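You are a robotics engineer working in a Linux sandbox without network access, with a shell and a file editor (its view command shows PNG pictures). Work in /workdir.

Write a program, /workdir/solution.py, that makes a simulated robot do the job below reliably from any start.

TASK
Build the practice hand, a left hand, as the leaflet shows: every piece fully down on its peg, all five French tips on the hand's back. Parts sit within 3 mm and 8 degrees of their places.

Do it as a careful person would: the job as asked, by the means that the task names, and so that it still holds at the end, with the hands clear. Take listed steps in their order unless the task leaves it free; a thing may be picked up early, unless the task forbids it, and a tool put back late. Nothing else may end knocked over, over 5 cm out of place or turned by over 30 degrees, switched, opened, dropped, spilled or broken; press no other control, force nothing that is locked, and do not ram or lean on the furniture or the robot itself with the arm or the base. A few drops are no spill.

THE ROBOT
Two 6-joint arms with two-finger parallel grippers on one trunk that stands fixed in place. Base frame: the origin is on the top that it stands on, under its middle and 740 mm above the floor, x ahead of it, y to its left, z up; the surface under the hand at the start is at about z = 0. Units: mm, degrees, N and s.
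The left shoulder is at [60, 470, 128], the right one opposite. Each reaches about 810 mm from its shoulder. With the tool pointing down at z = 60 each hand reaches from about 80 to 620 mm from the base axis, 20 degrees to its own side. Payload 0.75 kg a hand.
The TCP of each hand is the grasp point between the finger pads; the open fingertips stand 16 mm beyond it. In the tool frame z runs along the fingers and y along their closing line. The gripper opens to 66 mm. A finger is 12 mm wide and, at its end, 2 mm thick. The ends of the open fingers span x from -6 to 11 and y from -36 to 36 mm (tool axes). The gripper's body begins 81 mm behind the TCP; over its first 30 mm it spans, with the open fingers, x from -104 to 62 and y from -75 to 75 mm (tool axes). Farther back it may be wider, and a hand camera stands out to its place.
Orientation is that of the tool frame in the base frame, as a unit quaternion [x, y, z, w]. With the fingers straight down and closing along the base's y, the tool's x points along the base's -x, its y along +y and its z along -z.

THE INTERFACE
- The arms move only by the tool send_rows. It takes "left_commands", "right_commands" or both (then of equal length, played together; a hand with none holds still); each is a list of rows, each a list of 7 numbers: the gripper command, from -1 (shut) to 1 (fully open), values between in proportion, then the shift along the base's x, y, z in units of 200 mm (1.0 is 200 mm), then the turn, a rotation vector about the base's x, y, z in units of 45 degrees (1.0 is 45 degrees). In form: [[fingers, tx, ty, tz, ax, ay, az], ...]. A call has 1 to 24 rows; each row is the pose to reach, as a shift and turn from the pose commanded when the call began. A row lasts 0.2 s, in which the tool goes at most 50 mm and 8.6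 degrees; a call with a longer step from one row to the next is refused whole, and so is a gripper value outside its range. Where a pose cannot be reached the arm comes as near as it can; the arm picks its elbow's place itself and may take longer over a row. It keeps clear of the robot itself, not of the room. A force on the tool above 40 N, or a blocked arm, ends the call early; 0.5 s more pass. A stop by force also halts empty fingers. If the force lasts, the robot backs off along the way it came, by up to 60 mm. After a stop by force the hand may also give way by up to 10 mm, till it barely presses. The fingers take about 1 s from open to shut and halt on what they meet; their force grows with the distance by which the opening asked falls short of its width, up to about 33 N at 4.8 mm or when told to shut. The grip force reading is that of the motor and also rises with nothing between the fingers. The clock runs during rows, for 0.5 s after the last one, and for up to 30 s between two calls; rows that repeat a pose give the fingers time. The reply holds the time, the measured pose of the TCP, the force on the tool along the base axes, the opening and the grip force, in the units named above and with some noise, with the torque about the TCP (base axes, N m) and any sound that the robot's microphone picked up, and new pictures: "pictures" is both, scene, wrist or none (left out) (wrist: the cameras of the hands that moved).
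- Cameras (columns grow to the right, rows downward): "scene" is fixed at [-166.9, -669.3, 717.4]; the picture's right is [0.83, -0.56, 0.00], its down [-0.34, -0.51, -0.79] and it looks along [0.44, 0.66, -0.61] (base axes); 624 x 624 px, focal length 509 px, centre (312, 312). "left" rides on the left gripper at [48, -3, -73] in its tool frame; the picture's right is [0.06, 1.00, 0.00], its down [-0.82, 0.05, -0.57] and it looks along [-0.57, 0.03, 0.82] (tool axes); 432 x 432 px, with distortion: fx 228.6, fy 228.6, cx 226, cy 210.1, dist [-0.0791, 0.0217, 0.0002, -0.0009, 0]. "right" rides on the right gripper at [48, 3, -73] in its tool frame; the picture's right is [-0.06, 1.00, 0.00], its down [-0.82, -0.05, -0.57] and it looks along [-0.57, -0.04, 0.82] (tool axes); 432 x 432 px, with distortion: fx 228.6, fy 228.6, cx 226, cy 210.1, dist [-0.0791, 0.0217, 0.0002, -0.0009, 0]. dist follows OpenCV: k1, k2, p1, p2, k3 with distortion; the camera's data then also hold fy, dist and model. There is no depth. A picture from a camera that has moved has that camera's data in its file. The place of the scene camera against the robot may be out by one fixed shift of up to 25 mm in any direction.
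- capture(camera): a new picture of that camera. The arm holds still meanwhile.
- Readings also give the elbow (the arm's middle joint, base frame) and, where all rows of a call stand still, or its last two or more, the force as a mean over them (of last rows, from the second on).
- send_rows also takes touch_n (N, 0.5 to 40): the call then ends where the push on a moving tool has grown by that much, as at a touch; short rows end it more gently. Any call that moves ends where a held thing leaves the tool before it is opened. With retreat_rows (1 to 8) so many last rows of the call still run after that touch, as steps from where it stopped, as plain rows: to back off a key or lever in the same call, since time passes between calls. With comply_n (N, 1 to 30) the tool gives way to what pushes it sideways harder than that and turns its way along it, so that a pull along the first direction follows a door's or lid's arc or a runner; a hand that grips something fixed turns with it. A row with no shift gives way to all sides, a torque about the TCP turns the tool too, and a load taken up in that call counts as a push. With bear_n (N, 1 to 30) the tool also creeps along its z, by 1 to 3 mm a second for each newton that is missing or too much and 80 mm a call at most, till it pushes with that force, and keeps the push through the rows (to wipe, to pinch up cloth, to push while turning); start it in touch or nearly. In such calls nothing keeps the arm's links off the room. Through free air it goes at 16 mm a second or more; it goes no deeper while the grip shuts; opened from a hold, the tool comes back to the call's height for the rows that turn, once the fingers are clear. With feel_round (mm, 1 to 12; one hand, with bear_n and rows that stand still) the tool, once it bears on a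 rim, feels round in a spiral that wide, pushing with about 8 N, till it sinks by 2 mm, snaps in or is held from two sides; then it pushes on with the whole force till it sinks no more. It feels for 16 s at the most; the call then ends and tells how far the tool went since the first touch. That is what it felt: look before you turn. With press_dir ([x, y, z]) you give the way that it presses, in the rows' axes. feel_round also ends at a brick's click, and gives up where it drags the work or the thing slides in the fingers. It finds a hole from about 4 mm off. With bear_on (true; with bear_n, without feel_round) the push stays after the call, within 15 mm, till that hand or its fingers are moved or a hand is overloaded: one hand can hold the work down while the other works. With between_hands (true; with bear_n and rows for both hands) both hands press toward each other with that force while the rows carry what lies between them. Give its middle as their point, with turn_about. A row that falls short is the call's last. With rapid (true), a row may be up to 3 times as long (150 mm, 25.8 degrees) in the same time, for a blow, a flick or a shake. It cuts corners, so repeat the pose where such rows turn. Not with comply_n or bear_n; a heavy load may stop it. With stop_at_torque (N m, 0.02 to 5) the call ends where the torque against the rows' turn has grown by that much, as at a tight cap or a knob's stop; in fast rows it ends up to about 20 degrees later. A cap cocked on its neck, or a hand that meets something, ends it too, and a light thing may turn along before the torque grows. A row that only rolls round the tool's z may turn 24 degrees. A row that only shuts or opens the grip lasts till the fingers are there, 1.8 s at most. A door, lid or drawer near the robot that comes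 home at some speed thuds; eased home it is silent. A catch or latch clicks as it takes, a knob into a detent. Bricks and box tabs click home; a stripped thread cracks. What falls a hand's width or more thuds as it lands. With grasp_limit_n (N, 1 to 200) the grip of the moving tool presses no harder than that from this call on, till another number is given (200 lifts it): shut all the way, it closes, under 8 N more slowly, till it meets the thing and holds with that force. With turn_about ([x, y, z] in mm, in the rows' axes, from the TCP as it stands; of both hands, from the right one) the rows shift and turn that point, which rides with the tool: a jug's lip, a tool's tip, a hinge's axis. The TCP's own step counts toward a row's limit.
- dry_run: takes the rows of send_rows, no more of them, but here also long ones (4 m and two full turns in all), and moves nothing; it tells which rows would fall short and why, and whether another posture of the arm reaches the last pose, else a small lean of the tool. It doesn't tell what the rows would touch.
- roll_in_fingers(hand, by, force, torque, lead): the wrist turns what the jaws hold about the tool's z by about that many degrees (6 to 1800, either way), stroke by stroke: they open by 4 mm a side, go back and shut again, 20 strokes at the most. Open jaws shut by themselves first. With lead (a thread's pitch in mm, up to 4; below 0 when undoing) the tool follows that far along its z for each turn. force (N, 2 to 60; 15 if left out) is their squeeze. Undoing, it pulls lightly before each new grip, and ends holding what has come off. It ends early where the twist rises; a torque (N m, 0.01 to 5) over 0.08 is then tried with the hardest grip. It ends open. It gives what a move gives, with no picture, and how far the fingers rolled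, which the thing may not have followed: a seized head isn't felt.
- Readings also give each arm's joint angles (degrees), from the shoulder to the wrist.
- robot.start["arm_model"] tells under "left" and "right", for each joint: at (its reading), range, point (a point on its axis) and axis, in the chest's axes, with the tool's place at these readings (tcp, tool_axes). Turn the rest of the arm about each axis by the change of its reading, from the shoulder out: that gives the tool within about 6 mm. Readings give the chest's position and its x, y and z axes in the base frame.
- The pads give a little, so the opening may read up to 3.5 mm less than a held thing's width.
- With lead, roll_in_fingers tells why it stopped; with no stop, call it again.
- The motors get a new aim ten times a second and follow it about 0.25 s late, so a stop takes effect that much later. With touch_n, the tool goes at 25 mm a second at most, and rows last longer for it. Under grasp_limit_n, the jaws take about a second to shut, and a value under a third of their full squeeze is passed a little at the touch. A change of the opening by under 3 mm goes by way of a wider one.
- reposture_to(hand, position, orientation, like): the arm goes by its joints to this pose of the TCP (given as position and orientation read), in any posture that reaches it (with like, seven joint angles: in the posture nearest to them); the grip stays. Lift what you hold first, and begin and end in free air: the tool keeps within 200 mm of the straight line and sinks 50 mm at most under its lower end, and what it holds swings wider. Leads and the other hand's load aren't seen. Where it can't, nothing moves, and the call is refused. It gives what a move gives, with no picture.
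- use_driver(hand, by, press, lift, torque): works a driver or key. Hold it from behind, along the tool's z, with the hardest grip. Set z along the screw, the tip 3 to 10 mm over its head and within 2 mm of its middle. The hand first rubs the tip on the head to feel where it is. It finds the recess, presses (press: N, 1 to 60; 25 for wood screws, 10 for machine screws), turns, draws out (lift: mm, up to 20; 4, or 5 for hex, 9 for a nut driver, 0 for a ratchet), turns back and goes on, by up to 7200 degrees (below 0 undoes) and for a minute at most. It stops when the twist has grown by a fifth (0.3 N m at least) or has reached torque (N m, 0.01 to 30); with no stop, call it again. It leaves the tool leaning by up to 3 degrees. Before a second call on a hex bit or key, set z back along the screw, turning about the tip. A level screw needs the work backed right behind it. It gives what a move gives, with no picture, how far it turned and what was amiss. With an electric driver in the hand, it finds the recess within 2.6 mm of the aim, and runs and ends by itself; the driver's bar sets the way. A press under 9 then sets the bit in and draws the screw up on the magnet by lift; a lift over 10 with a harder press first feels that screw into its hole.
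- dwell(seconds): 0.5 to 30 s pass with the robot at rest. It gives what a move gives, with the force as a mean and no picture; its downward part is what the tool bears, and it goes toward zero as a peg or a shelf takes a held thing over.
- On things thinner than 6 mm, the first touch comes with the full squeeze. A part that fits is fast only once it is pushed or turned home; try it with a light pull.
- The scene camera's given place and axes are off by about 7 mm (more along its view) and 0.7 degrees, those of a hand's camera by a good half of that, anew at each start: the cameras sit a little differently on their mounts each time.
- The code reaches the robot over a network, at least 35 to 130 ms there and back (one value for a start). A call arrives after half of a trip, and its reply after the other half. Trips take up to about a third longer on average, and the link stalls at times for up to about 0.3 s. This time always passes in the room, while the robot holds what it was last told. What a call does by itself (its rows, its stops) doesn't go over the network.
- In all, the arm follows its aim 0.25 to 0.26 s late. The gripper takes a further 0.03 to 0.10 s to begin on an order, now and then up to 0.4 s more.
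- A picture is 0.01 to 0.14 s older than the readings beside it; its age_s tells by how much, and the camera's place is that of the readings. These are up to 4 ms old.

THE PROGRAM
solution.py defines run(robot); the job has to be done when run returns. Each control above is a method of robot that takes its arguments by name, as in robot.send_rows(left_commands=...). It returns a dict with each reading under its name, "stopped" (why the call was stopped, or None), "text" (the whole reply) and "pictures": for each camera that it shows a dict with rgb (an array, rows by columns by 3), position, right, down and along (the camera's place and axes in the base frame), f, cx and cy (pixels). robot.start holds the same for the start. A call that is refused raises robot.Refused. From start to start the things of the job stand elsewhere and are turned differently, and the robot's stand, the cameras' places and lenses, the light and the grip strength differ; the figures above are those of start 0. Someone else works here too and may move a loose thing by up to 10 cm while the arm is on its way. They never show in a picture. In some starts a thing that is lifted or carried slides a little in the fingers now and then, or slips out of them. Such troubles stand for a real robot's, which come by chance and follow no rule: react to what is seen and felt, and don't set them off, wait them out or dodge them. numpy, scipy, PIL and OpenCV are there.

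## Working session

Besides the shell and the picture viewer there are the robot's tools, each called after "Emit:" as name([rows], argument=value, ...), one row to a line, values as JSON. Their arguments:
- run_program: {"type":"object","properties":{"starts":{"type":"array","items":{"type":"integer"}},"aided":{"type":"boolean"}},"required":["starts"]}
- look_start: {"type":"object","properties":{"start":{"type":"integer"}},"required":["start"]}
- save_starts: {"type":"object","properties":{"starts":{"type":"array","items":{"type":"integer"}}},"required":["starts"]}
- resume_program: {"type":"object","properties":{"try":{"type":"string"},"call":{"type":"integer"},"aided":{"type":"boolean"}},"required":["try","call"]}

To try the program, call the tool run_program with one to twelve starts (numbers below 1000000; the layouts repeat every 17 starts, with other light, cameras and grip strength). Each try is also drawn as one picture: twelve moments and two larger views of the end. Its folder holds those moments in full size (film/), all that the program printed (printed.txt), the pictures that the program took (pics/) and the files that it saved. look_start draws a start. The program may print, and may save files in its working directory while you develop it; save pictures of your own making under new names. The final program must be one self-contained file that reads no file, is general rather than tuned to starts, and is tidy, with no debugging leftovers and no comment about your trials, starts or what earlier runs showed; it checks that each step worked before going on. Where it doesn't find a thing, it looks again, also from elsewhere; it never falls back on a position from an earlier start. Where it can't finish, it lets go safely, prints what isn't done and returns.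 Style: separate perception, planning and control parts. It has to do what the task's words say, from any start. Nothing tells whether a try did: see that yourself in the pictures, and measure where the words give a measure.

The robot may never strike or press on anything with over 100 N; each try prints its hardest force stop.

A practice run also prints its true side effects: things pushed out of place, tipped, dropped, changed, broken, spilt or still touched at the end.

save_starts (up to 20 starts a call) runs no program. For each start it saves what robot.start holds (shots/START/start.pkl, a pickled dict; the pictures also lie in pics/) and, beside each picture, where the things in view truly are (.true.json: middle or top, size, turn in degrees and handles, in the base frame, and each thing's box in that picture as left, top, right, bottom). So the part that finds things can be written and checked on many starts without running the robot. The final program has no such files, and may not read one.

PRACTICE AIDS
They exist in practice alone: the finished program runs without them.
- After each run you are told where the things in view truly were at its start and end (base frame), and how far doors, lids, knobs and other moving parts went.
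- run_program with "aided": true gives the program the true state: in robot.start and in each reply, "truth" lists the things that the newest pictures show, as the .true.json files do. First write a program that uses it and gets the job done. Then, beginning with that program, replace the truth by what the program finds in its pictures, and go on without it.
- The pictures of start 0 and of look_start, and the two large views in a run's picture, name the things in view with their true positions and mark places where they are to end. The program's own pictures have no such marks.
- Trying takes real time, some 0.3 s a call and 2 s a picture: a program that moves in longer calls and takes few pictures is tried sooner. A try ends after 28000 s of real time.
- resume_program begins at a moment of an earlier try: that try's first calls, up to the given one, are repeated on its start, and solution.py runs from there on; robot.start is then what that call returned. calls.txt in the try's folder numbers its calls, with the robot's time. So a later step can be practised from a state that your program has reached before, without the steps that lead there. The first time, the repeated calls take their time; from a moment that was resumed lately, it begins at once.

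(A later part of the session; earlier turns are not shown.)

View /workdir/pics/m0.png

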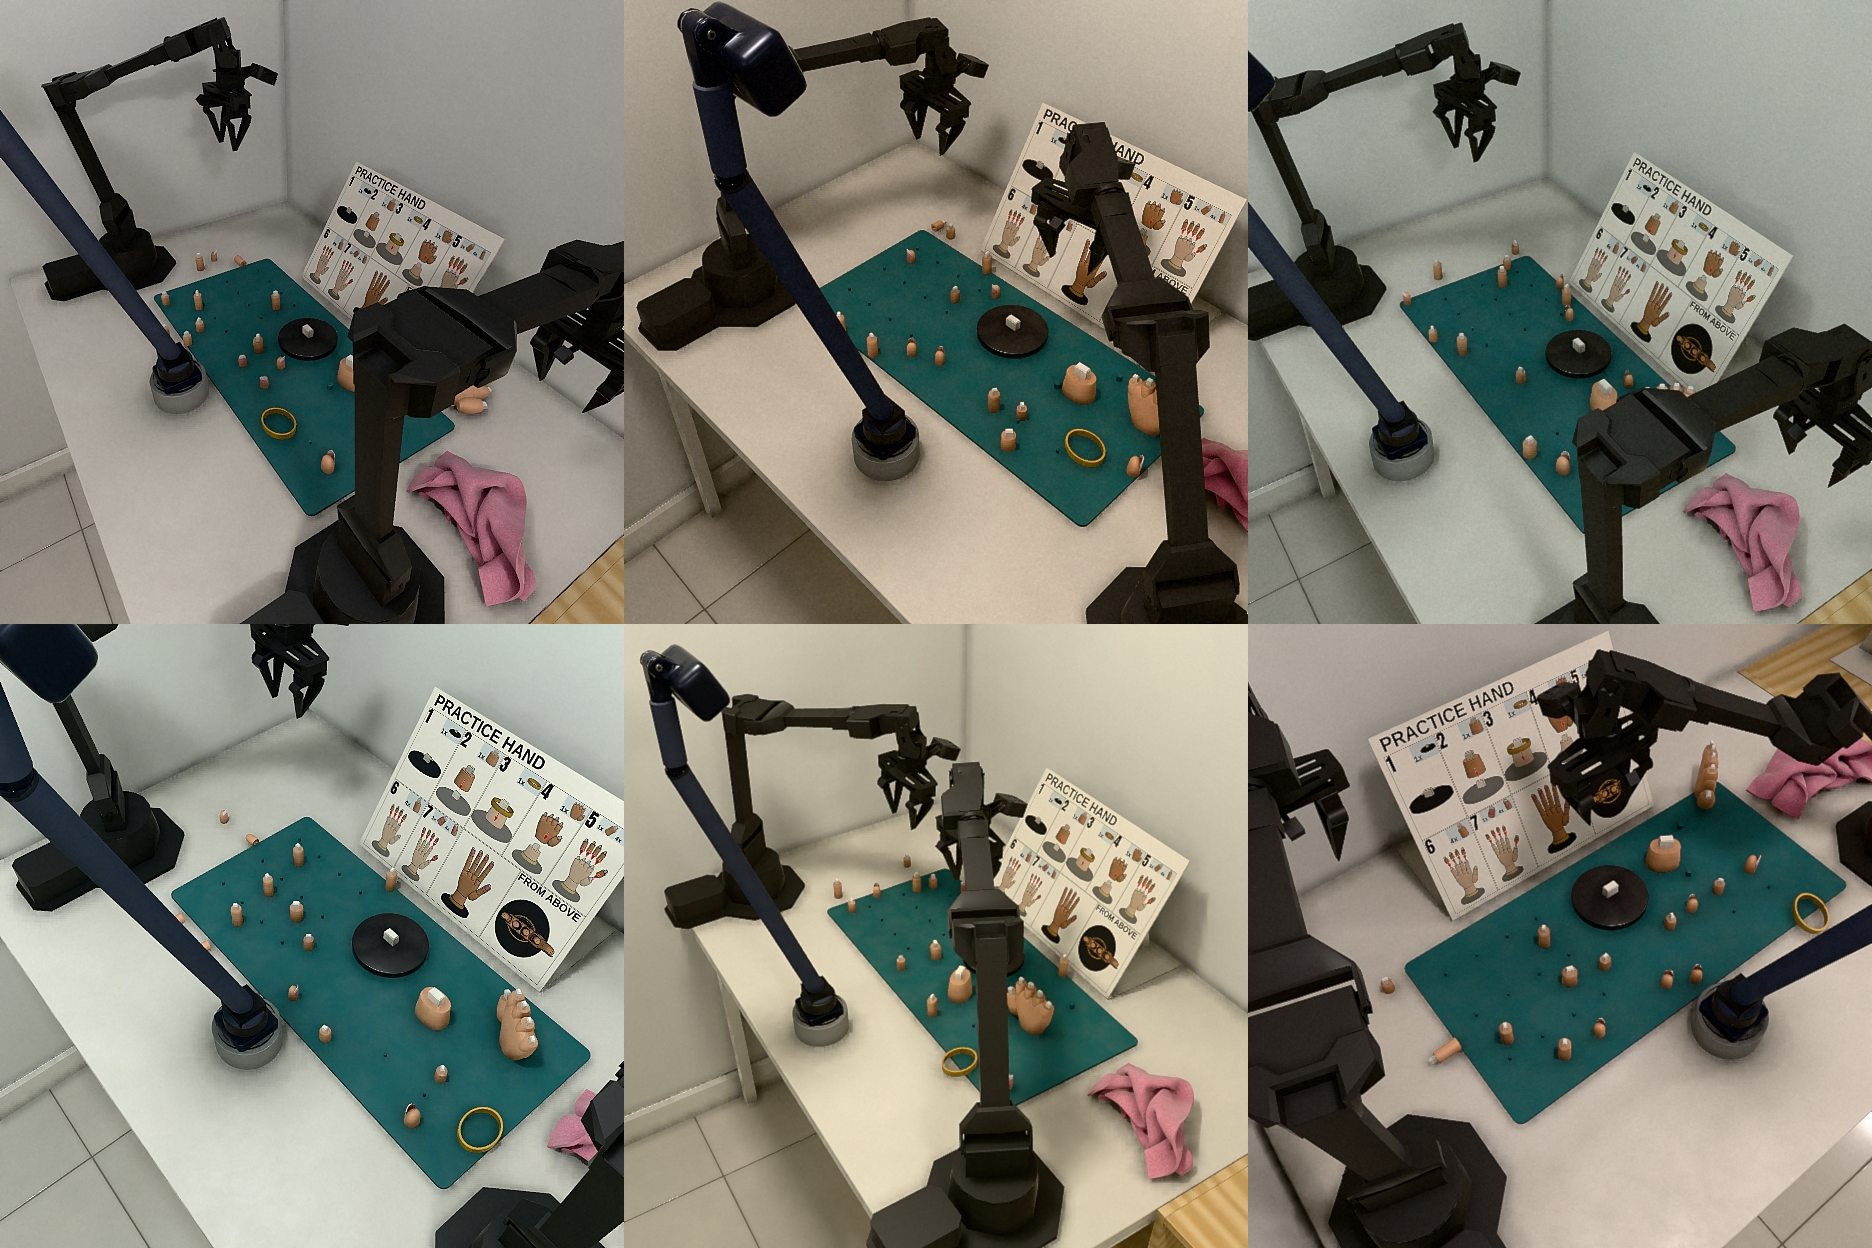

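```bash
cd /workdir; python3 -c "
import json
for s in range(17):
    seen=[]
    L=[]
    for c in ['scene','left','right']:
        for t in json.load(open(f'shots/{s}/pics/000_{c}.true.json'))['things']:
            k=(t['name'],t['centre'])
            if k in seen: continue
            seen.append(k); L.append(t)
    print('== start',s,len(L), [ (t['name'],t['centre'],t['yaw'],t['tilt']) for t in L if t['tilt']>2], [(t['name'],t['centre'],t['yaw']) for t in L if t['name'] not in ('fingertip','long finger joint','short finger joint','thumb joint','thumb tip','gold cuff','wrist piece')])
    import numpy as np
    P=np.array([t['centre'] for t in L]); D=np.linalg.norm(P[:,None,:2]-P[None,:,:2],axis=2)+np.eye(len(L))*999
    print('    range',P.min(0),P.max(0),'min dist',D.min().round(), json.load(open(f'shots/{s}/pics/000_scene.json'))['position'])
"
python3 -c "
import cv2,numpy as np
im=cv2.imread('shots/3/pics/000_scene.png')
src=np.float32([[435,63],[640,178],[541,367],[359,222]])
M=cv2.getPerspectiveTransform(src,np.float32([[0,0],[1400,0],[1400,1000],[0,1000]]))
cv2.imwrite('pics/leaf.png',cv2.warpPerspective(im,M,(1400,1000),flags=cv2.INTER_CUBIC))
"
```

```text
== start 0 16 [('palm piece', [438.0, -290.0, 14.0], -91.0, 95), ('long finger joint', [298.0, 344.0, 9.0], -1.0, 91)] [('palm piece', [438.0, -290.0, 14.0], -91.0)]
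    range [  36. -290.    9.] [438. 392.  37.] min dist 47.0 [-166.9, -669.3, 717.4]
== start 1 16 [('short finger joint', [451.0, 352.0, 8.0], -91.0, 92)] [('palm piece', [325.0, -252.0, 56.0], -90.0)]
    range [ 113. -252.    8.] [451. 352.  56.] min dist 37.0 [-471.1, -612.1, 1027.4]
== start 2 16 [] [('palm piece', [408.0, -188.0, 56.0], -38.0)]
    range [ 170. -188.   16.] [463. 407.  56.] min dist 48.0 [-272.6, -855.1, 1030.4]
== start 3 16 [('fingertip', [34.0, 181.0, 8.0], -95.0, 89), ('short finger joint', [31.0, 255.0, 8.0], 99.0, 92), ('fingertip', [247.0, 336.0, 8.0], -176.0, 89)] [('palm piece', [294.0, -247.0, 56.0], 57.0)]
    range [  31. -314.    8.] [364. 412.  56.] min dist 64.0 [-244.7, -463.9, 925.1]
== start 4 16 [] [('palm piece', [326.0, -195.0, 56.0], 98.0)]
    range [ 163. -215.   12.] [465. 381.  56.] min dist 39.0 [-401.6, -1079.7, 1136.1]
== start 5 16 [('gold cuff', [58.0, -240.0, 12.0], 159.0, 10), ('long finger joint', [208.0, 344.0, 9.0], -176.0, 91)] [('palm piece', [351.0, -292.0, 56.0], 136.0)]
    range [  58. -292.    9.] [351. 354.  56.] min dist 45.0 [-200.7, 436.9, 887.2]
== start 6 16 [] [('palm piece', [366.0, -270.0, 56.0], -66.0)]
    range [ 136. -270.   12.] [416. 356.  56.] min dist 60.0 [-178.2, -214.7, 1286.0]
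== start 7 16 [('short finger joint', [142.0, 349.0, 8.0], 8.0, 92), ('fingertip', [20.0, 201.0, 7.0], 124.0, 99)] [('palm piece', [329.0, -276.0, 56.0], -15.0)]
    range [  20. -314.    7.] [461. 394.  56.] min dist 63.0 [-271.0, -465.7, 690.5]
== start 8 16 [('fingertip', [496.0, 304.0, 8.0], 78.0, 89), ('fingertip', [138.0, 182.0, 8.0], -90.0, 89)] [('palm piece', [409.0, -187.0, 56.0], 180.0)]
    range [  84. -187.    8.] [496. 367.  56.] min dist 44.0 [-100.1, -489.1, 936.6]
== start 9 16 [('long finger joint', [345.0, 347.0, 9.0], 11.0, 91)] [('palm piece', [353.0, -247.0, 56.0], 103.0)]
    range [ 119. -247.    9.] [468. 364.  56.] min dist 47.0 [-519.7, -854.4, 536.8]
== start 10 16 [('gold cuff', [49.0, -137.0, 11.0], 172.0, 8), ('long finger joint', [220.0, 345.0, 9.0], 12.0, 91)] [('palm piece', [317.0, -258.0, 56.0], -132.0)]
    range [  -2. -258.    9.] [322. 405.  56.] min dist 48.0 [-170.4, -353.4, 867.3]
== start 11 16 [('gold cuff', [48.0, -117.0, 10.0], -143.0, 8), ('long finger joint', [351.0, 394.0, 9.0], -1.0, 91)] [('palm piece', [352.0, -241.0, 56.0], -143.0)]
    range [  48. -241.    9.] [352. 394.  56.] min dist 37.0 [-98.5, -617.2, 833.4]
== start 12 16 [('gold cuff', [36.0, -237.0, 9.0], -69.0, 7)] [('palm piece', [342.0, -287.0, 56.0], -123.0)]
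    range [  36. -287.    9.] [429. 387.  56.] min dist 51.0 [-173.6, -90.0, 1303.1]
== start 13 16 [('thumb joint', [131.0, 122.0, 11.0], -90.0, 91)] [('palm piece', [405.0, -294.0, 56.0], 105.0)]
    range [  92. -294.   11.] [481. 370.  56.] min dist 44.0 [-184.3, 367.8, 923.3]
== start 14 16 [('short finger joint', [34.0, 181.0, 8.0], 81.0, 92), ('fingertip', [155.0, 336.0, 8.0], -180.0, 91), ('short finger joint', [30.0, -108.0, 8.0], -94.0, 92)] [('palm piece', [311.0, -322.0, 56.0], -171.0)]
    range [  30. -322.    8.] [363. 388.  56.] min dist 39.0 [-432.5, -950.0, 619.1]
== start 15 16 [] [('palm piece', [320.0, -165.0, 56.0], -90.0)]
    range [  85. -264.   12.] [387. 454.  56.] min dist 56.0 [-279.7, -784.7, 1161.6]
== start 16 16 [('gold cuff', [153.0, -246.0, 11.0], -138.0, 9)] [('palm piece', [420.0, -215.0, 56.0], -90.0)]
    range [ 153. -246.   11.] [420. 397.  56.] min dist 42.0 [-44.6, -712.8, 1049.5]
```

View /workdir/pics/m1.png

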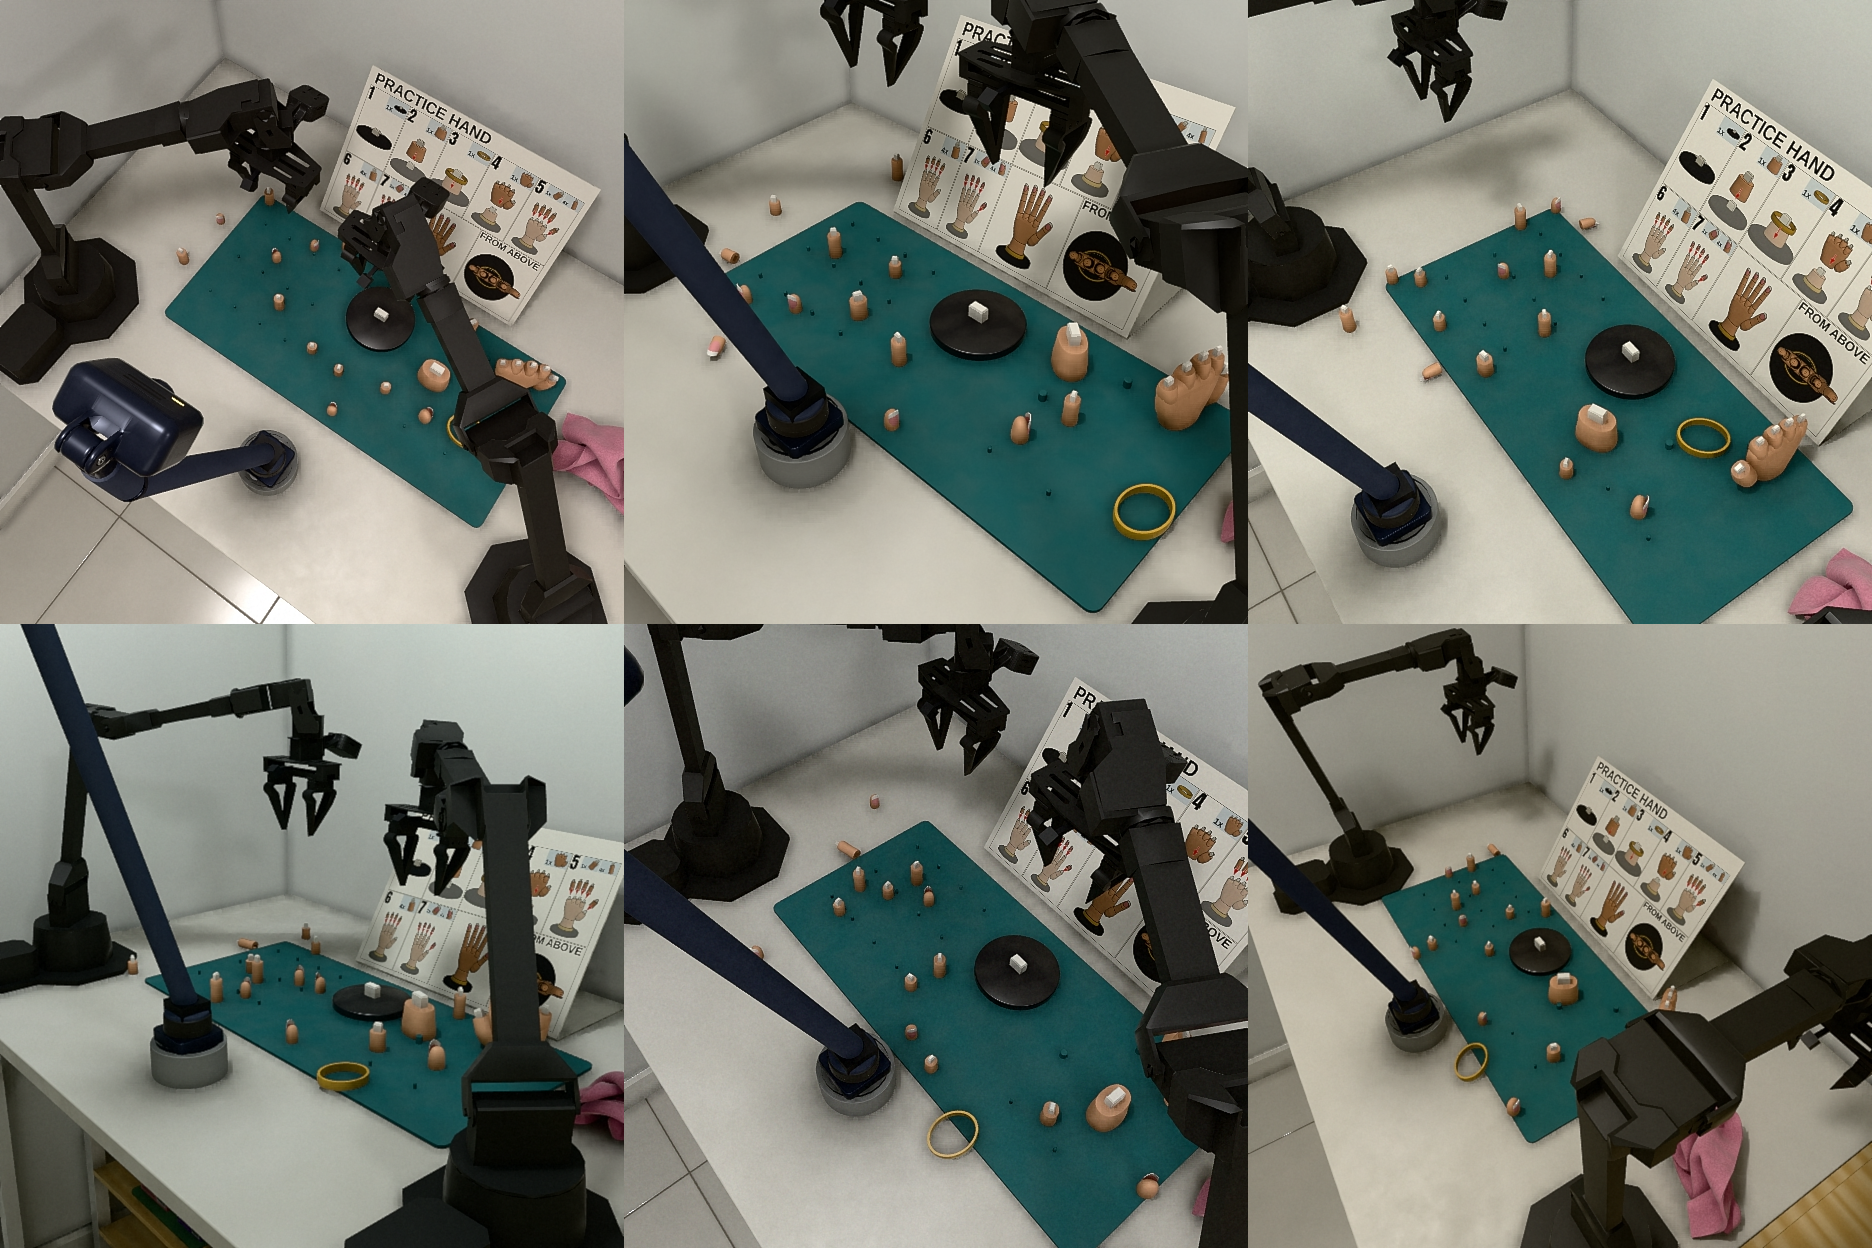

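View /workdir/pics/m2.png

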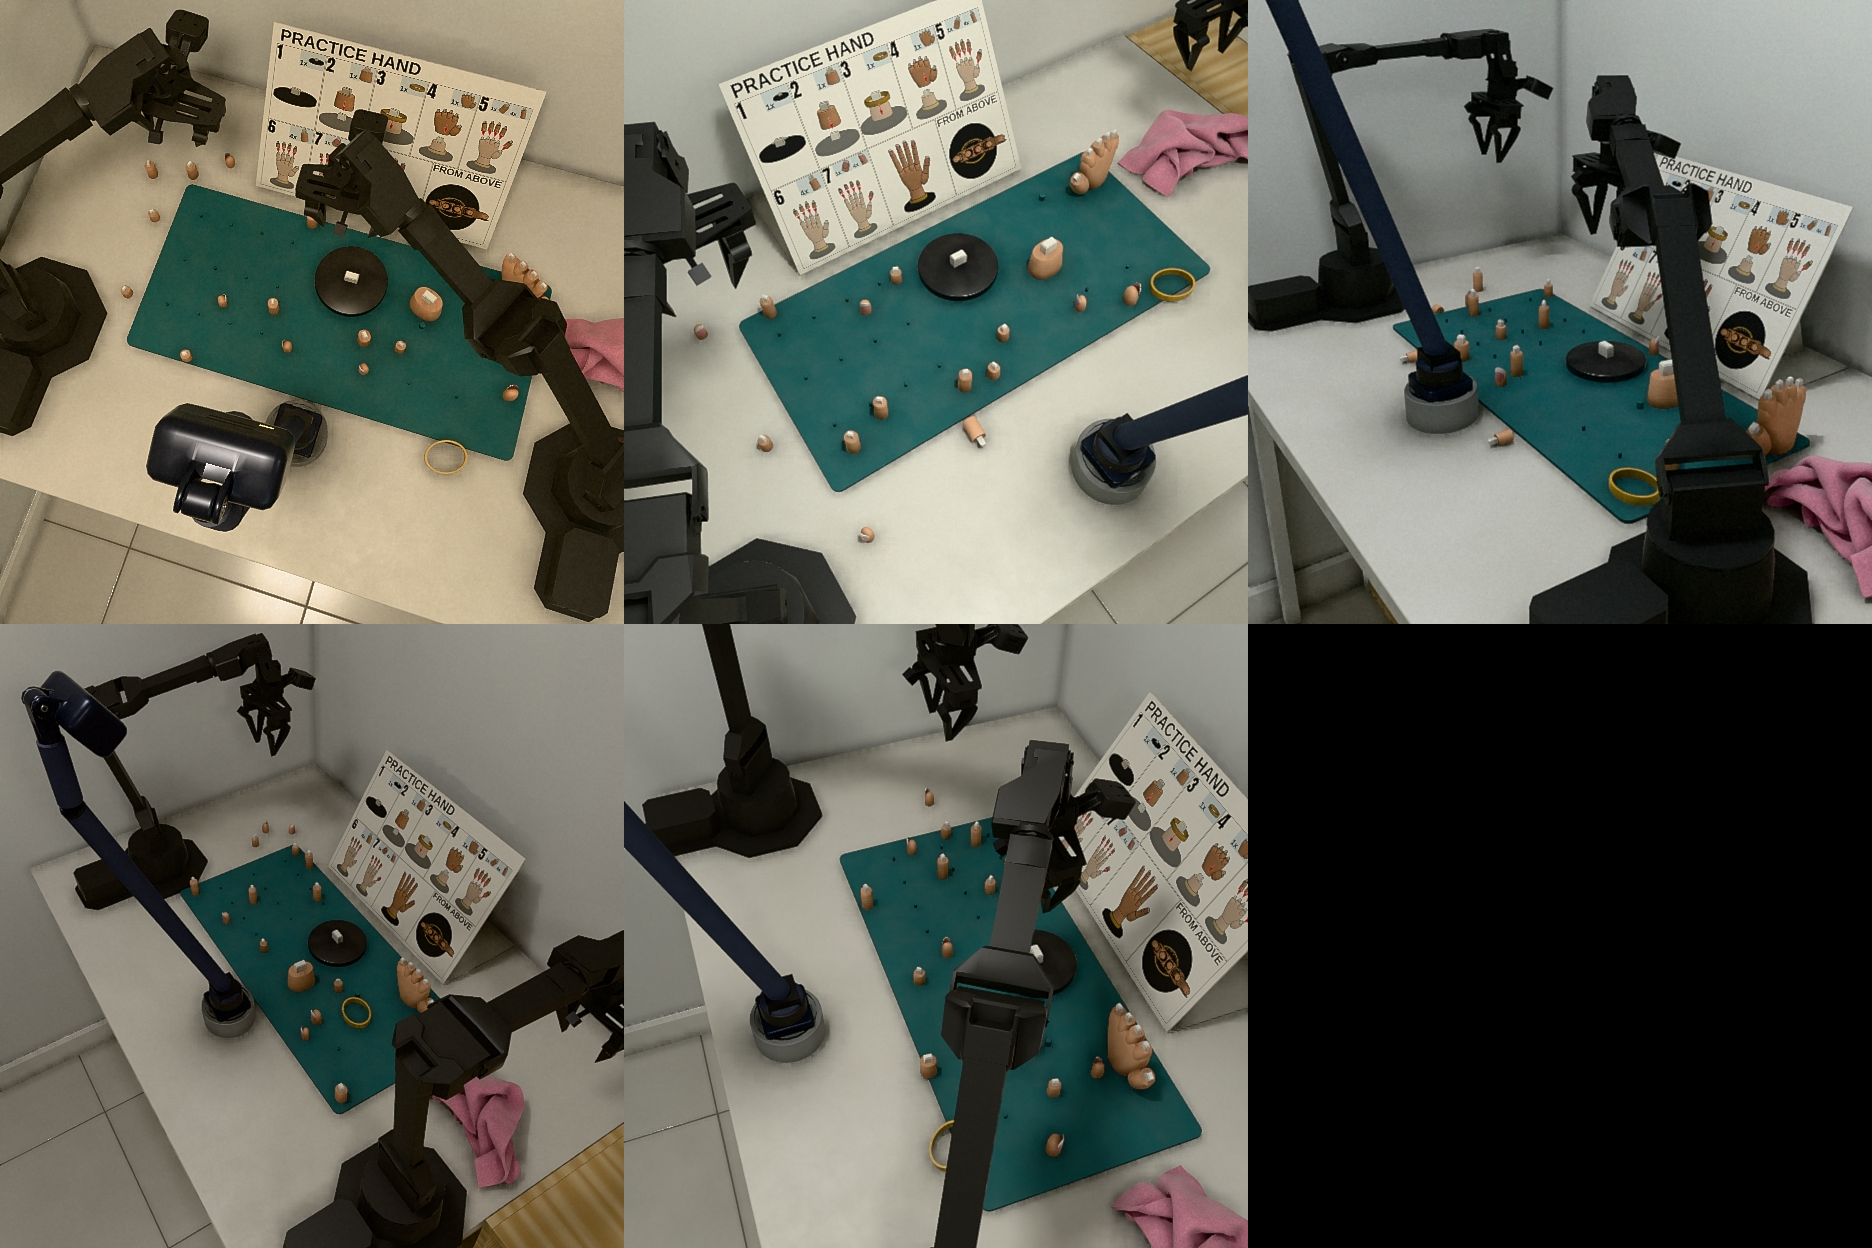

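View /workdir/pics/leaf.png

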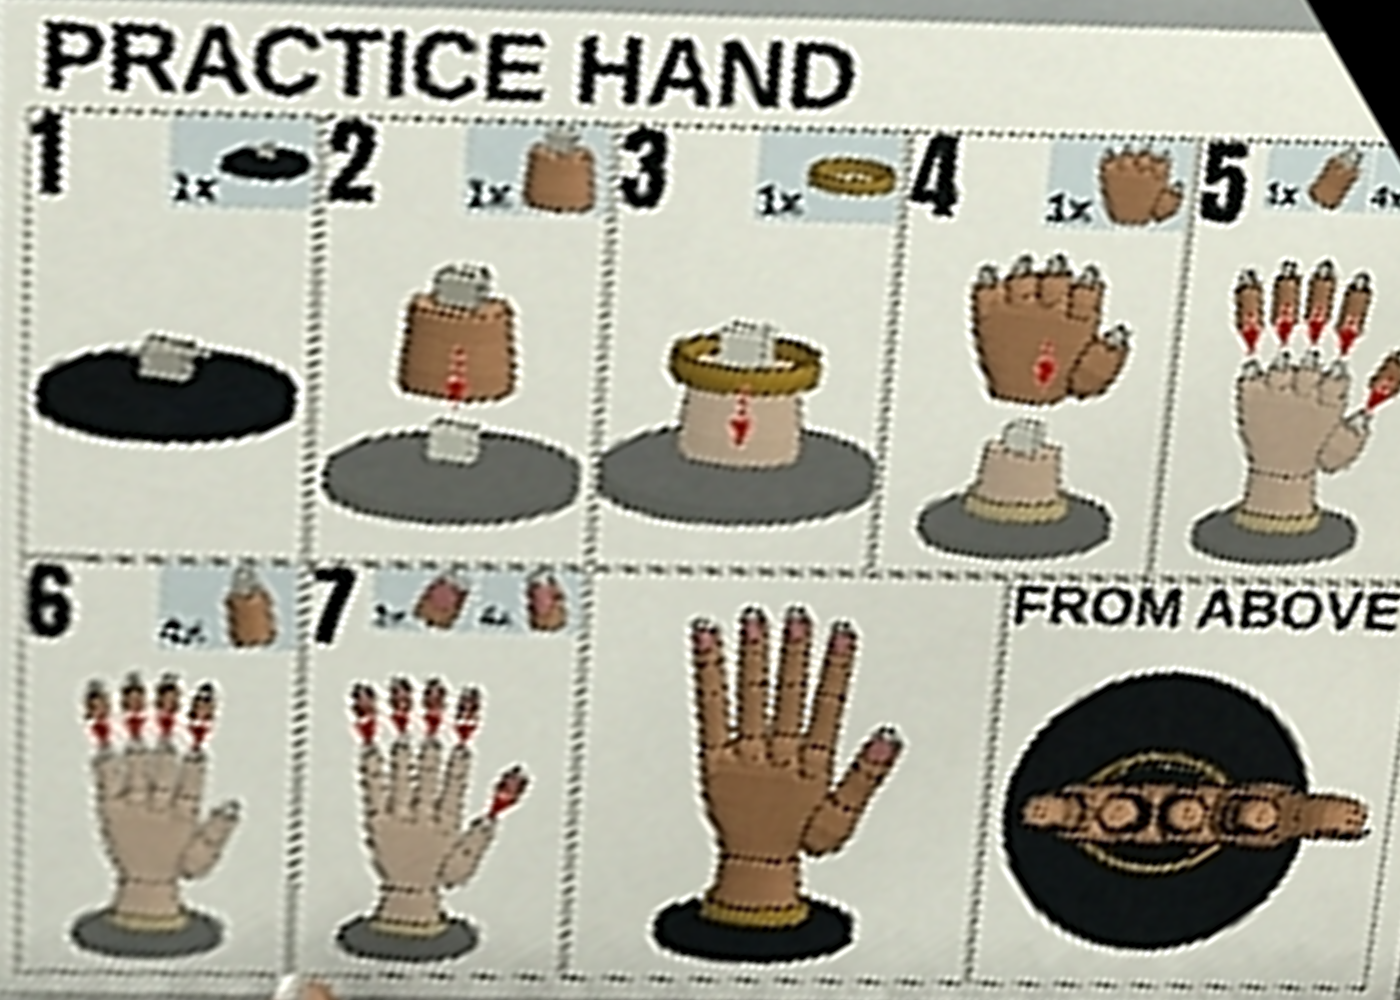

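```bash
mkdir -p /workdir/dev; cd /workdir; cat > solution.py <<'EOF'
import numpy as np, pickle, os, sys, time
from scipy.spatial.transform import Rotation as Ro
LOG=[]
def pose(r,h): return np.array(r[h+'_position'],float), Ro.from_quat(r[h+'_orientation']).as_matrix()
def toolR(yaw,tilt=0):
    R0=np.diag([-1.,1,-1])
    return Ro.from_euler('z',yaw,degrees=True).as_matrix()@Ro.from_euler('y',-tilt,degrees=True).as_matrix()@R0
class A:
    def __init__(s,robot):
        s.robot=robot; s.r=robot.start
        s.cmd={h:pose(s.r,h) for h in('left','right')}
    def go(s,h,p,R,g=1,pic=None,**k):
        p0,R0=s.cmd[h]; d=np.array(p)-p0; rv=Ro.from_matrix(R@R0.T).as_rotvec(degrees=True)
        n=int(max(2,np.ceil(np.linalg.norm(d)/30),np.ceil(np.linalg.norm(rv)/7)))
        m=int(np.ceil(n/22)); n=int(np.ceil(n/m))
        for j in range(m):
            rows=[[g,*(d/m*(i+1)/n/200),*(rv/m*(i+1)/n/45)] for i in range(n)]
            rows=[[float(x) for x in r] for r in rows]
            t=time.time()
            s.r=s.robot.send_rows(**{h+'_commands':rows},**k)
        s.cmd[h]=(np.array(p,float),R)
        pm,Rm=pose(s.r,h)
        print(h,np.round(p),'err',np.round(pm-p,1),np.round(Ro.from_matrix(Rm@R.T).as_rotvec(degrees=True),1),s.r['stopped'],s.r[h+'_joint angles'],s.r[h+'_wrist_force'],'dt %.2f'%(time.time()-t))
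    def cap(s,c):
        t=time.time(); r=s.robot.capture(camera=c); LOG.append(r); print('cap',c,'%.2f'%(time.time()-t)); return r
def run(robot):
    print(os.getcwd(),os.listdir('.'),sys.version,os.cpu_count())
    print([k for k in robot.start]); print(robot.start.get('truth'))
    a=A(robot)
    a.go('right',[300,-400,250],toolR(0))
    print(a.r['text'])
    a.go('left',[280,250,220],toolR(0)); r=a.cap('left'); print(r['text']); print([k for k in r])
    a.cap('scene')
    a.go('left',[260,60,150],toolR(-45)); a.cap('left')
    a.go('left',[290,20,70],toolR(-45)); a.cap('left')
    a.go('left',[290,20,150],toolR(-45))
    a.go('left',[243,154,120],toolR(-45))
    a.go('left',[243,154,75],toolR(-45)); a.cap('left')
    a.go('left',[243,154,75],toolR(-45),g=-1); a.go('left',[243,154,75],toolR(-45),g=-1);a.cap('left')
    a.go('left',[243,154,150],toolR(-45))
    a.go('left',[317,214,150],toolR(-45))
    a.go('left',[317,214,60],toolR(-45)); a.cap('left')
    a.go('left',[317,214,200],toolR(-45))
    a.go('right',[330,-270,200],toolR(30)); a.cap('right')
    a.go('right',[350,-270,140],toolR(30)); a.cap('right')
    a.go('right',[280,-160,140],toolR(45)); a.cap('right')
    a.go('right',[280,-160,100],toolR(45)); a.cap('right')
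    a.cap('scene')
    pickle.dump(LOG,open('log.pkl','wb'))
    print(robot.dry_run(right_commands=[[1,0,1,1.0,0,0,0]])['text'])
EOF
```

```text
(no output)
```

Emit:
run_program(starts=[6], aided=true)

```text
start 6: the program ran to its end; ended at 26 s after 30 calls; force stops 0; side effects: none; picture: runs/003_start6/film.png
truly, at the start (base frame, mm): wrist piece middle [285.0, -145.0, 37.0], turned -90.0 degrees; gold cuff middle [236.0, -240.0, 12.0], turned 89.0 degrees; palm piece middle [366.0, -270.0, 56.0], turned -66.0 degrees; long finger joint middle [243.0, 154.0, 30.0], turned -71.0 degrees; short finger joint middle [208.0, 57.0, 22.0], turned 110.0 degrees; fingertip middle [317.0, 214.0, 22.0], turned 162.0 degrees; long finger joint middle [410.0, 299.0, 30.0], turned -154.0 degrees; short finger joint middle [410.0, 121.0, 22.0], turned -159.0 degrees; fingertip middle [323.0, 352.0, 16.0], turned -59.0 degrees; long finger joint middle [416.0, 50.0, 30.0], turned -96.0 degrees; short finger joint middle [221.0, -88.0, 22.0], turned 124.0 degrees; fingertip middle [377.0, 171.0, 22.0], turned -4.0 degrees; long finger joint middle [218.0, 356.0, 24.0], turned 94.0 degrees; short finger joint middle [201.0, -4.0, 22.0], turned 12.0 degrees; fingertip middle [136.0, -35.0, 22.0], turned 103.0 degrees; thumb joint middle [402.0, -150.0, 26.0], turned -30.0 degrees
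truly, at the end (base frame, mm): wrist piece middle [285.0, -145.0, 37.0], turned -90.0 degrees; gold cuff middle [236.0, -240.0, 12.0], turned 89.0 degrees; palm piece middle [366.0, -270.0, 56.0], turned -66.0 degrees; long finger joint middle [243.0, 154.0, 30.0], turned -71.0 degrees; short finger joint middle [208.0, 57.0, 22.0], turned 110.0 degrees; fingertip middle [317.0, 214.0, 22.0], turned 162.0 degrees; long finger joint middle [410.0, 299.0, 30.0], turned -154.0 degrees; short finger joint middle [410.0, 121.0, 22.0], turned -159.0 degrees; fingertip middle [323.0, 352.0, 16.0], turned -59.0 degrees; long finger joint middle [416.0, 50.0, 30.0], turned -96.0 degrees; short finger joint middle [221.0, -88.0, 22.0], turned 124.0 degrees; fingertip middle [377.0, 171.0, 22.0], turned -4.0 degrees; long finger joint middle [218.0, 356.0, 24.0], turned 94.0 degrees; short finger joint middle [201.0, -4.0, 22.0], turned 12.0 degrees; fingertip middle [136.0, -35.0, 22.0], turned 103.0 degrees; thumb joint middle [402.0, -150.0, 26.0], turned -30.0 degrees
: [[1.0, 0.0, 0.0], [0.0, 1.0, 0.0], [0.0, 0.0, 1.0]]
left [280 250 220] err [-2.2 -1.9 -0.2] [0.2 0.1 0. ] None [45.6, -8.9, 0.0, 101.6, -0.1, 87.6, 45.6] [2.8, -4.6, 2.1] dt 1.86
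cap left 0.94
taken
['stopped', 'text', 'taken', 'truth', 'pictures']
cap scene 0.90
left [260  60 150] err [-1.4  5.5 -1.1] [0.  0.6 0.7] None [63.6, 19.2, 0.0, 79.1, 0.5, 82.1, 19.3] [-3.1, 6.5, -2.4] dt 1.99
cap left 1.38
left [290  20  70] err [-6.8  5.3 -1.7] [ 0.2  0.8 -0.2] None [63.1, 32.3, 0.0, 73.5, 0.6, 74.8, 17.7] [-4.9, 8.3, -0.9] dt 1.76
cap left 0.97
left [290  20 150] err [ -3.7   1.9 -14.5] [ 1.1  1.3 -0.2] None [63.0, 31.7, 0.0, 61.6, 0.7, 88.4, 17.7] [-0.1, -1.2, -3.8] dt 1.16
left [243 154 120] err [-2.7 -1.3 -3.1] [ 0.1  0.7 -0.2] None [60.1, 5.0, 0.0, 105.5, 0.7, 69.9, 14.6] [2.0, -5.9, -0.2] dt 1.75
left [243 154  75] err [-3.3  0.2  5.5] [-0.8  0.4 -0. ] None [60.0, 6.9, 0.0, 110.6, 0.8, 62.0, 14.5] [1.0, -1.7, 3.2] dt 1.49
cap left 0.85
left [243 154  75] err [-3.4  0.4  3.9] [-0.8  0.4 -0. ] None [60.0, 7.1, 0.0, 110.7, 0.8, 61.8, 14.5] [-1.5, -0.2, 1.4] dt 1.80
left [243 154  75] err [-3.4  0.5  3.8] [-0.8  0.4 -0. ] None [60.0, 7.1, 0.0, 110.8, 0.8, 61.7, 14.5] [0.7, 0.8, 1.2] dt 1.14
cap left 0.86
left [243 154 150] err [-5.1  3.6 -7.2] [ 0.7  1.  -0.3] None [60.0, 2.9, 0.0, 103.0, 0.6, 75.2, 14.5] [1.1, -0.3, -3.7] dt 1.44
left [317 214 150] err [-3.7  0.8 -2.5] [-0.2  0.7 -0. ] None [44.9, 2.3, 0.0, 102.8, 0.6, 75.4, -0.5] [2.5, -3.1, -0.4] dt 2.24
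left [317 214  60] err [-2.9  0.6  5.9] [-0.9 -0.  -0.3] None [44.8, 7.8, 0.0, 112.6, 0.8, 59.1, -0.9] [-0.5, -2.1, 2.5] dt 1.28
cap left 0.89
left [317 214 200] err [-3.  -1.3 -8.3] [ 0.3  1.7 -0.5] None [44.9, 1.7, 0.0, 94.9, 0.9, 84.8, -0.7] [0.2, -0.7, -2.6] dt 1.96
right [ 330 -270  200] err [-3.4 -6.9  5.4] [ 0.7  0.9 -0.8] None [35.2, -5.3, 0.0, 100.5, 1.1, 85.3, 5.9] [-4.2, -3.4, -2.9] dt 1.53
cap right 1.24
right [ 350 -270  140] err [-2.2 -1.  10.2] [ 1.1  0.4 -0.2] None [34.1, 0.0, 0.0, 105.2, 1.1, 74.6, 4.0] [0.4, 1.3, 2.7] dt 0.95
cap right 0.82
right [ 280 -160  140] err [-2.9 -5.7  3.6] [0.5 1.2 0.2] None [53.8, 5.0, 0.0, 100.1, 1.3, 75.3, 8.3] [-2.2, -4.6, -2.5] dt 1.37
cap right 0.87
right [ 280 -160  100] err [-0.5 -2.9  9.5] [ 1.2  0.6 -0.1] None [53.8, 7.0, 0.0, 104.3, 1.3, 68.1, 8.4] [0.1, 0.5, 2.2] dt 0.87
cap right 0.91
cap scene 0.83
right hand would fall short: row 1 (row 1: the arm is stretched; short by 67.0 mm and 0.0 degrees; no clear posture reaches the last pose from here)
```

```bash
cd /workdir; ls -R runs/003_start6 | head -80; head -c 3500 runs/003_start6/printed.txt; cat runs/003_start6/calls.txt | head -12; cat runs/003_start6/pics/*left.json | tail -c 600
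```

```text
runs/003_start6:
calls.txt
film
film.png
log.pkl
pics
printed.txt
solution.py

runs/003_start6/film:
00_0s.png
01_5s.png
02_5s.png
03_11s.png
04_11s.png
05_16s.png
06_16s.png
07_22s.png
08_22s.png
09_26s.png
10_26s.png
11_26s.png

runs/003_start6/pics:
000_left.json
000_left.png
000_right.json
000_right.png
000_scene.json
000_scene.png
003_left.json
003_left.png
004_scene.json
004_scene.png
006_left.json
006_left.png
008_left.json
008_left.png
013_left.json
013_left.png
016_left.json
016_left.png
021_left.json
021_left.png
025_right.json
025_right.png
027_right.json
027_right.png
029_right.json
029_right.png
031_right.json
031_right.png
032_scene.json
032_scene.png
/workdir/runs/003_start6 ['.link', 'solution.py', 'printed.txt', 'pics'] 3.13.15 (main, Aug  5 2026, 12:25:43) [GCC 15.3.0] 2
['stopped', 'text', 'clock', 'left_position', 'left_orientation', 'left_wrist_force', 'left_wrist_torque', 'left_gripper_width', 'left_gripper_force', 'left_joint angles', 'left_elbow', 'right_position', 'right_orientation', 'right_wrist_force', 'right_wrist_torque', 'right_gripper_width', 'right_gripper_force', 'right_joint angles', 'right_elbow', 'chest position', 'chest axes', 'truth', 'pictures', 'arm_model']
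[{'name': 'wrist piece', 'centre': [285.0, -145.0, 37.0], 'size': [56.0, 42.0, 62.0], 'yaw': -90.0, 'tilt': 0, 'foot_top_z': [6.0, 68.0]}, {'name': 'gold cuff', 'centre': [236.0, -240.0, 12.0], 'size': [69.0, 54.0, 12.0], 'yaw': 89.0, 'tilt': 0, 'foot_top_z': [6.0, 18.0]}, {'name': 'palm piece', 'centre': [366.0, -270.0, 56.0], 'size': [108.0, 35.0, 99.0], 'yaw': -66.0, 'tilt': 0, 'foot_top_z': [6.0, 105.0]}, {'name': 'long finger joint', 'centre': [243.0, 154.0, 30.0], 'size': [19.0, 18.0, 47.0], 'yaw': -71.0, 'tilt': 0, 'foot_top_z': [6.0, 53.0]}, {'name': 'short finger joint', 'centre': [208.0, 57.0, 22.0], 'size': [18.0, 17.0, 32.0], 'yaw': 110.0, 'tilt': 0, 'foot_top_z': [6.0, 38.0]}, {'name': 'fingertip', 'centre': [317.0, 214.0, 22.0], 'size': [17.0, 16.0, 31.0], 'yaw': 162.0, 'tilt': 0, 'foot_top_z': [6.0, 37.0]}, {'name': 'long finger joint', 'centre': [410.0, 299.0, 30.0], 'size': [19.0, 18.0, 47.0], 'yaw': -154.0, 'tilt': 0, 'foot_top_z': [6.0, 53.0]}, {'name': 'short finger joint', 'centre': [410.0, 121.0, 22.0], 'size': [18.0, 17.0, 32.0], 'yaw': -159.0, 'tilt': 0, 'foot_top_z': [6.0, 38.0]}, {'name': 'fingertip', 'centre': [323.0, 352.0, 16.0], 'size': [17.0, 16.0, 31.0], 'yaw': -59.0, 'tilt': 0, 'foot_top_z': [0.0, 31.0]}, {'name': 'long finger joint', 'centre': [416.0, 50.0, 30.0], 'size': [19.0, 18.0, 47.0], 'yaw': -96.0, 'tilt': 0, 'foot_top_z': [6.0, 53.0]}, {'name': 'short finger joint', 'centre': [221.0, -88.0, 22.0], 'size': [18.0, 17.0, 32.0], 'yaw': 124.0, 'tilt': 0, 'foot_top_z': [6.0, 38.0]}, {'name': 'fingertip', 'centre': [377.0, 171.0, 22.0], 'size': [17.0, 16.0, 31.0], 'yaw': -4.0, 'tilt': 0, 'foot_top_z': [6.0, 37.0]}, {'name': 'long finger joint', 'centre': [218.0, 356.0, 24.0], 'size': [19.0, 18.0, 47.0], 'yaw': 94.0, 'tilt': 0, 'foot_top_z':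 [0.0, 47.0]}, {'name': 'short finger joint', 'centre': [201.0, -4.0, 22.0], 'size': [18.0, 17.0, 32.0], 'yaw': 12.0, 'tilt': 0, 'foot_top_z': [6.0, 38.0]}, {'name': 'fingertip', 'centre': [136.0, -35.0, 22.0], 'size': [17.0, 16.0, 31.0], 'yaw': 103.0, 'tilt': 0, 'foot_top_z': [6.0, 37.0]}, {'name': 'thumb joint', 'centre': [402.0, -150.0, 26.0], 'size': [23.0, 21.0, 40.0], 'yaw': -30.0, 'tilt': 0, 'foot_top_z': [6.0, 46.0]}]
right [ 300 -400  250] err [-0.7 -0.8  7.1] [ 0.7  0.2 -0.3] None [15.6, -20.6, 0.0, 105.4, 0.7, 95.2, 15.8] [3.6, 1.7, 2.1] dt 3.18
clock: 3.2
left_position: [297.7, 192.2, 290.1]
left_orientation: [0.001, 1.0, 0.009, -0.008]
left_wrist_force: [-2.2, 2.7, -2.8]
left_wrist_torque: [0.01, -0.08, -0.01]
left_gripper_width: 66.0
left_gripper_force: 0.1
left_joint angles: [49.4, 3.5, 0.0, 73.8, 0.0, 104.1, 49.3]
left_elbow: [111.1, 410.9, 424.2]
right_position: [299.3, -400.8, 257.1]
right_orientation: [0.003, 1.0, 0.006, -0.002]
right_wrist_force: [3.6, 1.7, 2.1]
right_wrist_torque: [-0.04, -0.06, -0.08]
right_gripper_width: 66.0
right_gripper_force: 0.0
right_joint angles: [15.6, -20.6, 0.0, 105.4, 0.7, 95.2, 15.8]1 3.2 s send_rows
2 4.5 s send_rows
3 4.6 s capture
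4 4.7 s capture
5 6.7 s send_rows
6 6.7 s capture
7 8.1 s send_rows
8 8.2 s capture
9 9.4 s send_rows
10 10.9 s send_rows
11 11.9 s send_rows
12 12.0 s capture
002, -0.0009, 0], "model": "radial", "age_s": 0.034}{"position": [204.5, 188.6, 150.6], "right": [0.6652, 0.7466, -0.0132], "down": [0.614, -0.537, 0.5785], "along": [0.4248, -0.3929, -0.8156], "f": 228.6, "cx": 226.0, "cy": 210.1, "fy": 228.6, "dist": [-0.0791, 0.0217, 0.0002, -0.0009, 0], "model": "radial", "age_s": 0.021}{"position": [278.3, 248.7, 136.8], "right": [0.6678, 0.7443, -0.011], "down": [0.6092, -0.538, 0.5827], "along": [0.4277, -0.3958, -0.8127], "f": 228.6, "cx": 226.0, "cy": 210.1, "fy": 228.6, "dist": [-0.0791, 0.0217, 0.0002, -0.0009, 0], "model": "radial", "age_s": 0.023}
```

View /workdir/runs/003_start6/film.png

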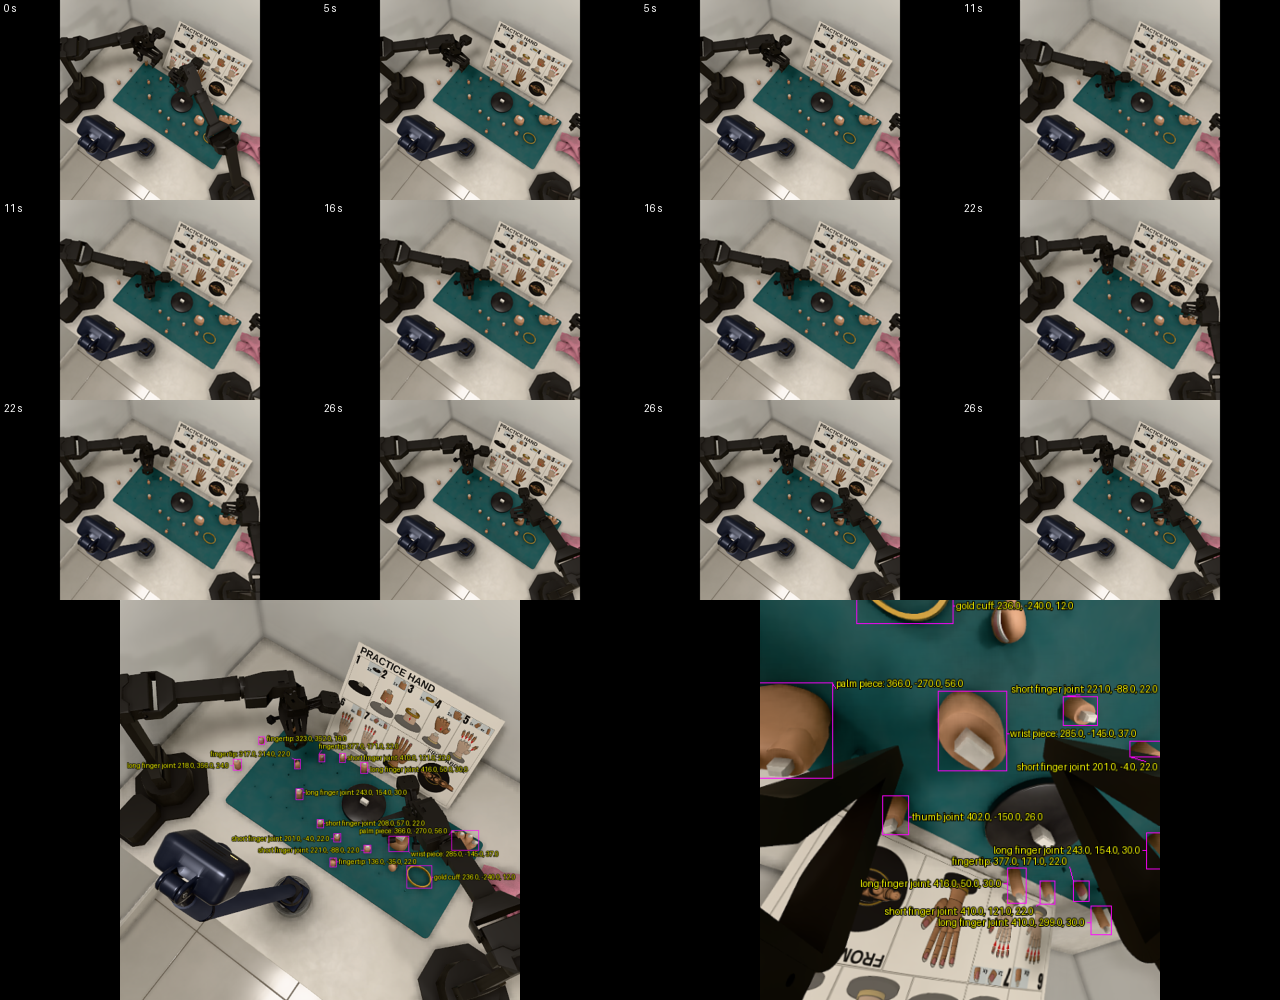

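```bash
cd /workdir; cat > dev/vis.py <<'EOF'
import numpy as np, cv2, pickle, json
def proj(pic,P):
    P=np.atleast_2d(np.array(P,float))-pic['position']
    x=P@pic['right']; y=P@pic['down']; z=P@pic['along']
    x=x/z;y=y/z
    if 'dist' in pic:
        k1,k2,p1,p2,k3=pic['dist']; r2=x*x+y*y; f=1+k1*r2+k2*r2*r2+k3*r2**3
        x,y=x*f+2*p1*x*y+p2*(r2+2*x*x), y*f+p1*(r2+2*y*y)+2*p2*x*y
    return np.c_[x*pic['f']+pic['cx'],y*pic.get('fy',pic['f'])+pic['cy']],z
def tile(ims,n):
    h=max(i.shape[0] for i in ims); w=max(i.shape[1] for i in ims)
    ims=[cv2.copyMakeBorder(i,0,h-i.shape[0],0,w-i.shape[1],0) for i in ims]
    while len(ims)%n: ims.append(np.zeros_like(ims[0]))
    return np.vstack([np.hstack(ims[i:i+n]) for i in range(0,len(ims),n)])
EOF
cd dev; python3 -c "
from vis import *
L=pickle.load(open('../runs/003_start6/log.pkl','rb'))
ims=[]
for r in L:
    for c,p in r['pictures'].items():
        if c=='scene': continue
        im=cv2.resize(p['rgb'][...,::-1].copy(),None,fx=1.4,fy=1.4,interpolation=cv2.INTER_CUBIC)
        for t in r['truth']:
            uv,z=proj(p,t['centre'])
            if z[0]>0 and abs(uv).max()<2000: cv2.circle(im,tuple((uv[0]*1.4).astype(int)),3,(0,0,255),-1)
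            if 'box' in t:
                b=(np.array(t['box'])*1.4).astype(int); cv2.rectangle(im,tuple(b[:2]),tuple(b[2:]),(255,0,255),1)
        ims.append(im)
cv2.imwrite('../pics/a.png',tile(ims,3))
print(L[0]['truth'][:4], L[0]['taken'])
"; tail -n 22 ../runs/003_start6/printed.txt | cut -c1-50 | head -3
```

```text
[{'name': 'wrist piece', 'centre': [285.0, -145.0, 37.0], 'size': [56.0, 42.0, 62.0], 'yaw': -90.0, 'tilt': 0, 'foot_top_z': [6.0, 68.0]}, {'name': 'gold cuff', 'centre': [236.0, -240.0, 12.0], 'size': [69.0, 54.0, 12.0], 'yaw': 89.0, 'tilt': 0, 'foot_top_z': [6.0, 18.0]}, {'name': 'palm piece', 'centre': [366.0, -270.0, 56.0], 'size': [108.0, 35.0, 99.0], 'yaw': -66.0, 'tilt': 0, 'foot_top_z': [6.0, 105.0]}, {'name': 'long finger joint', 'centre': [243.0, 154.0, 30.0], 'size': [19.0, 18.0, 47.0], 'yaw': -71.0, 'tilt': 0, 'foot_top_z': [6.0, 53.0]}] 
left [290  20 150] err [ -3.7   1.9 -14.5] [ 1.1  
left [243 154 120] err [-2.7 -1.3 -3.1] [ 0.1  0.7
left [243 154  75] err [-3.3  0.2  5.5] [-0.8  0.4
```

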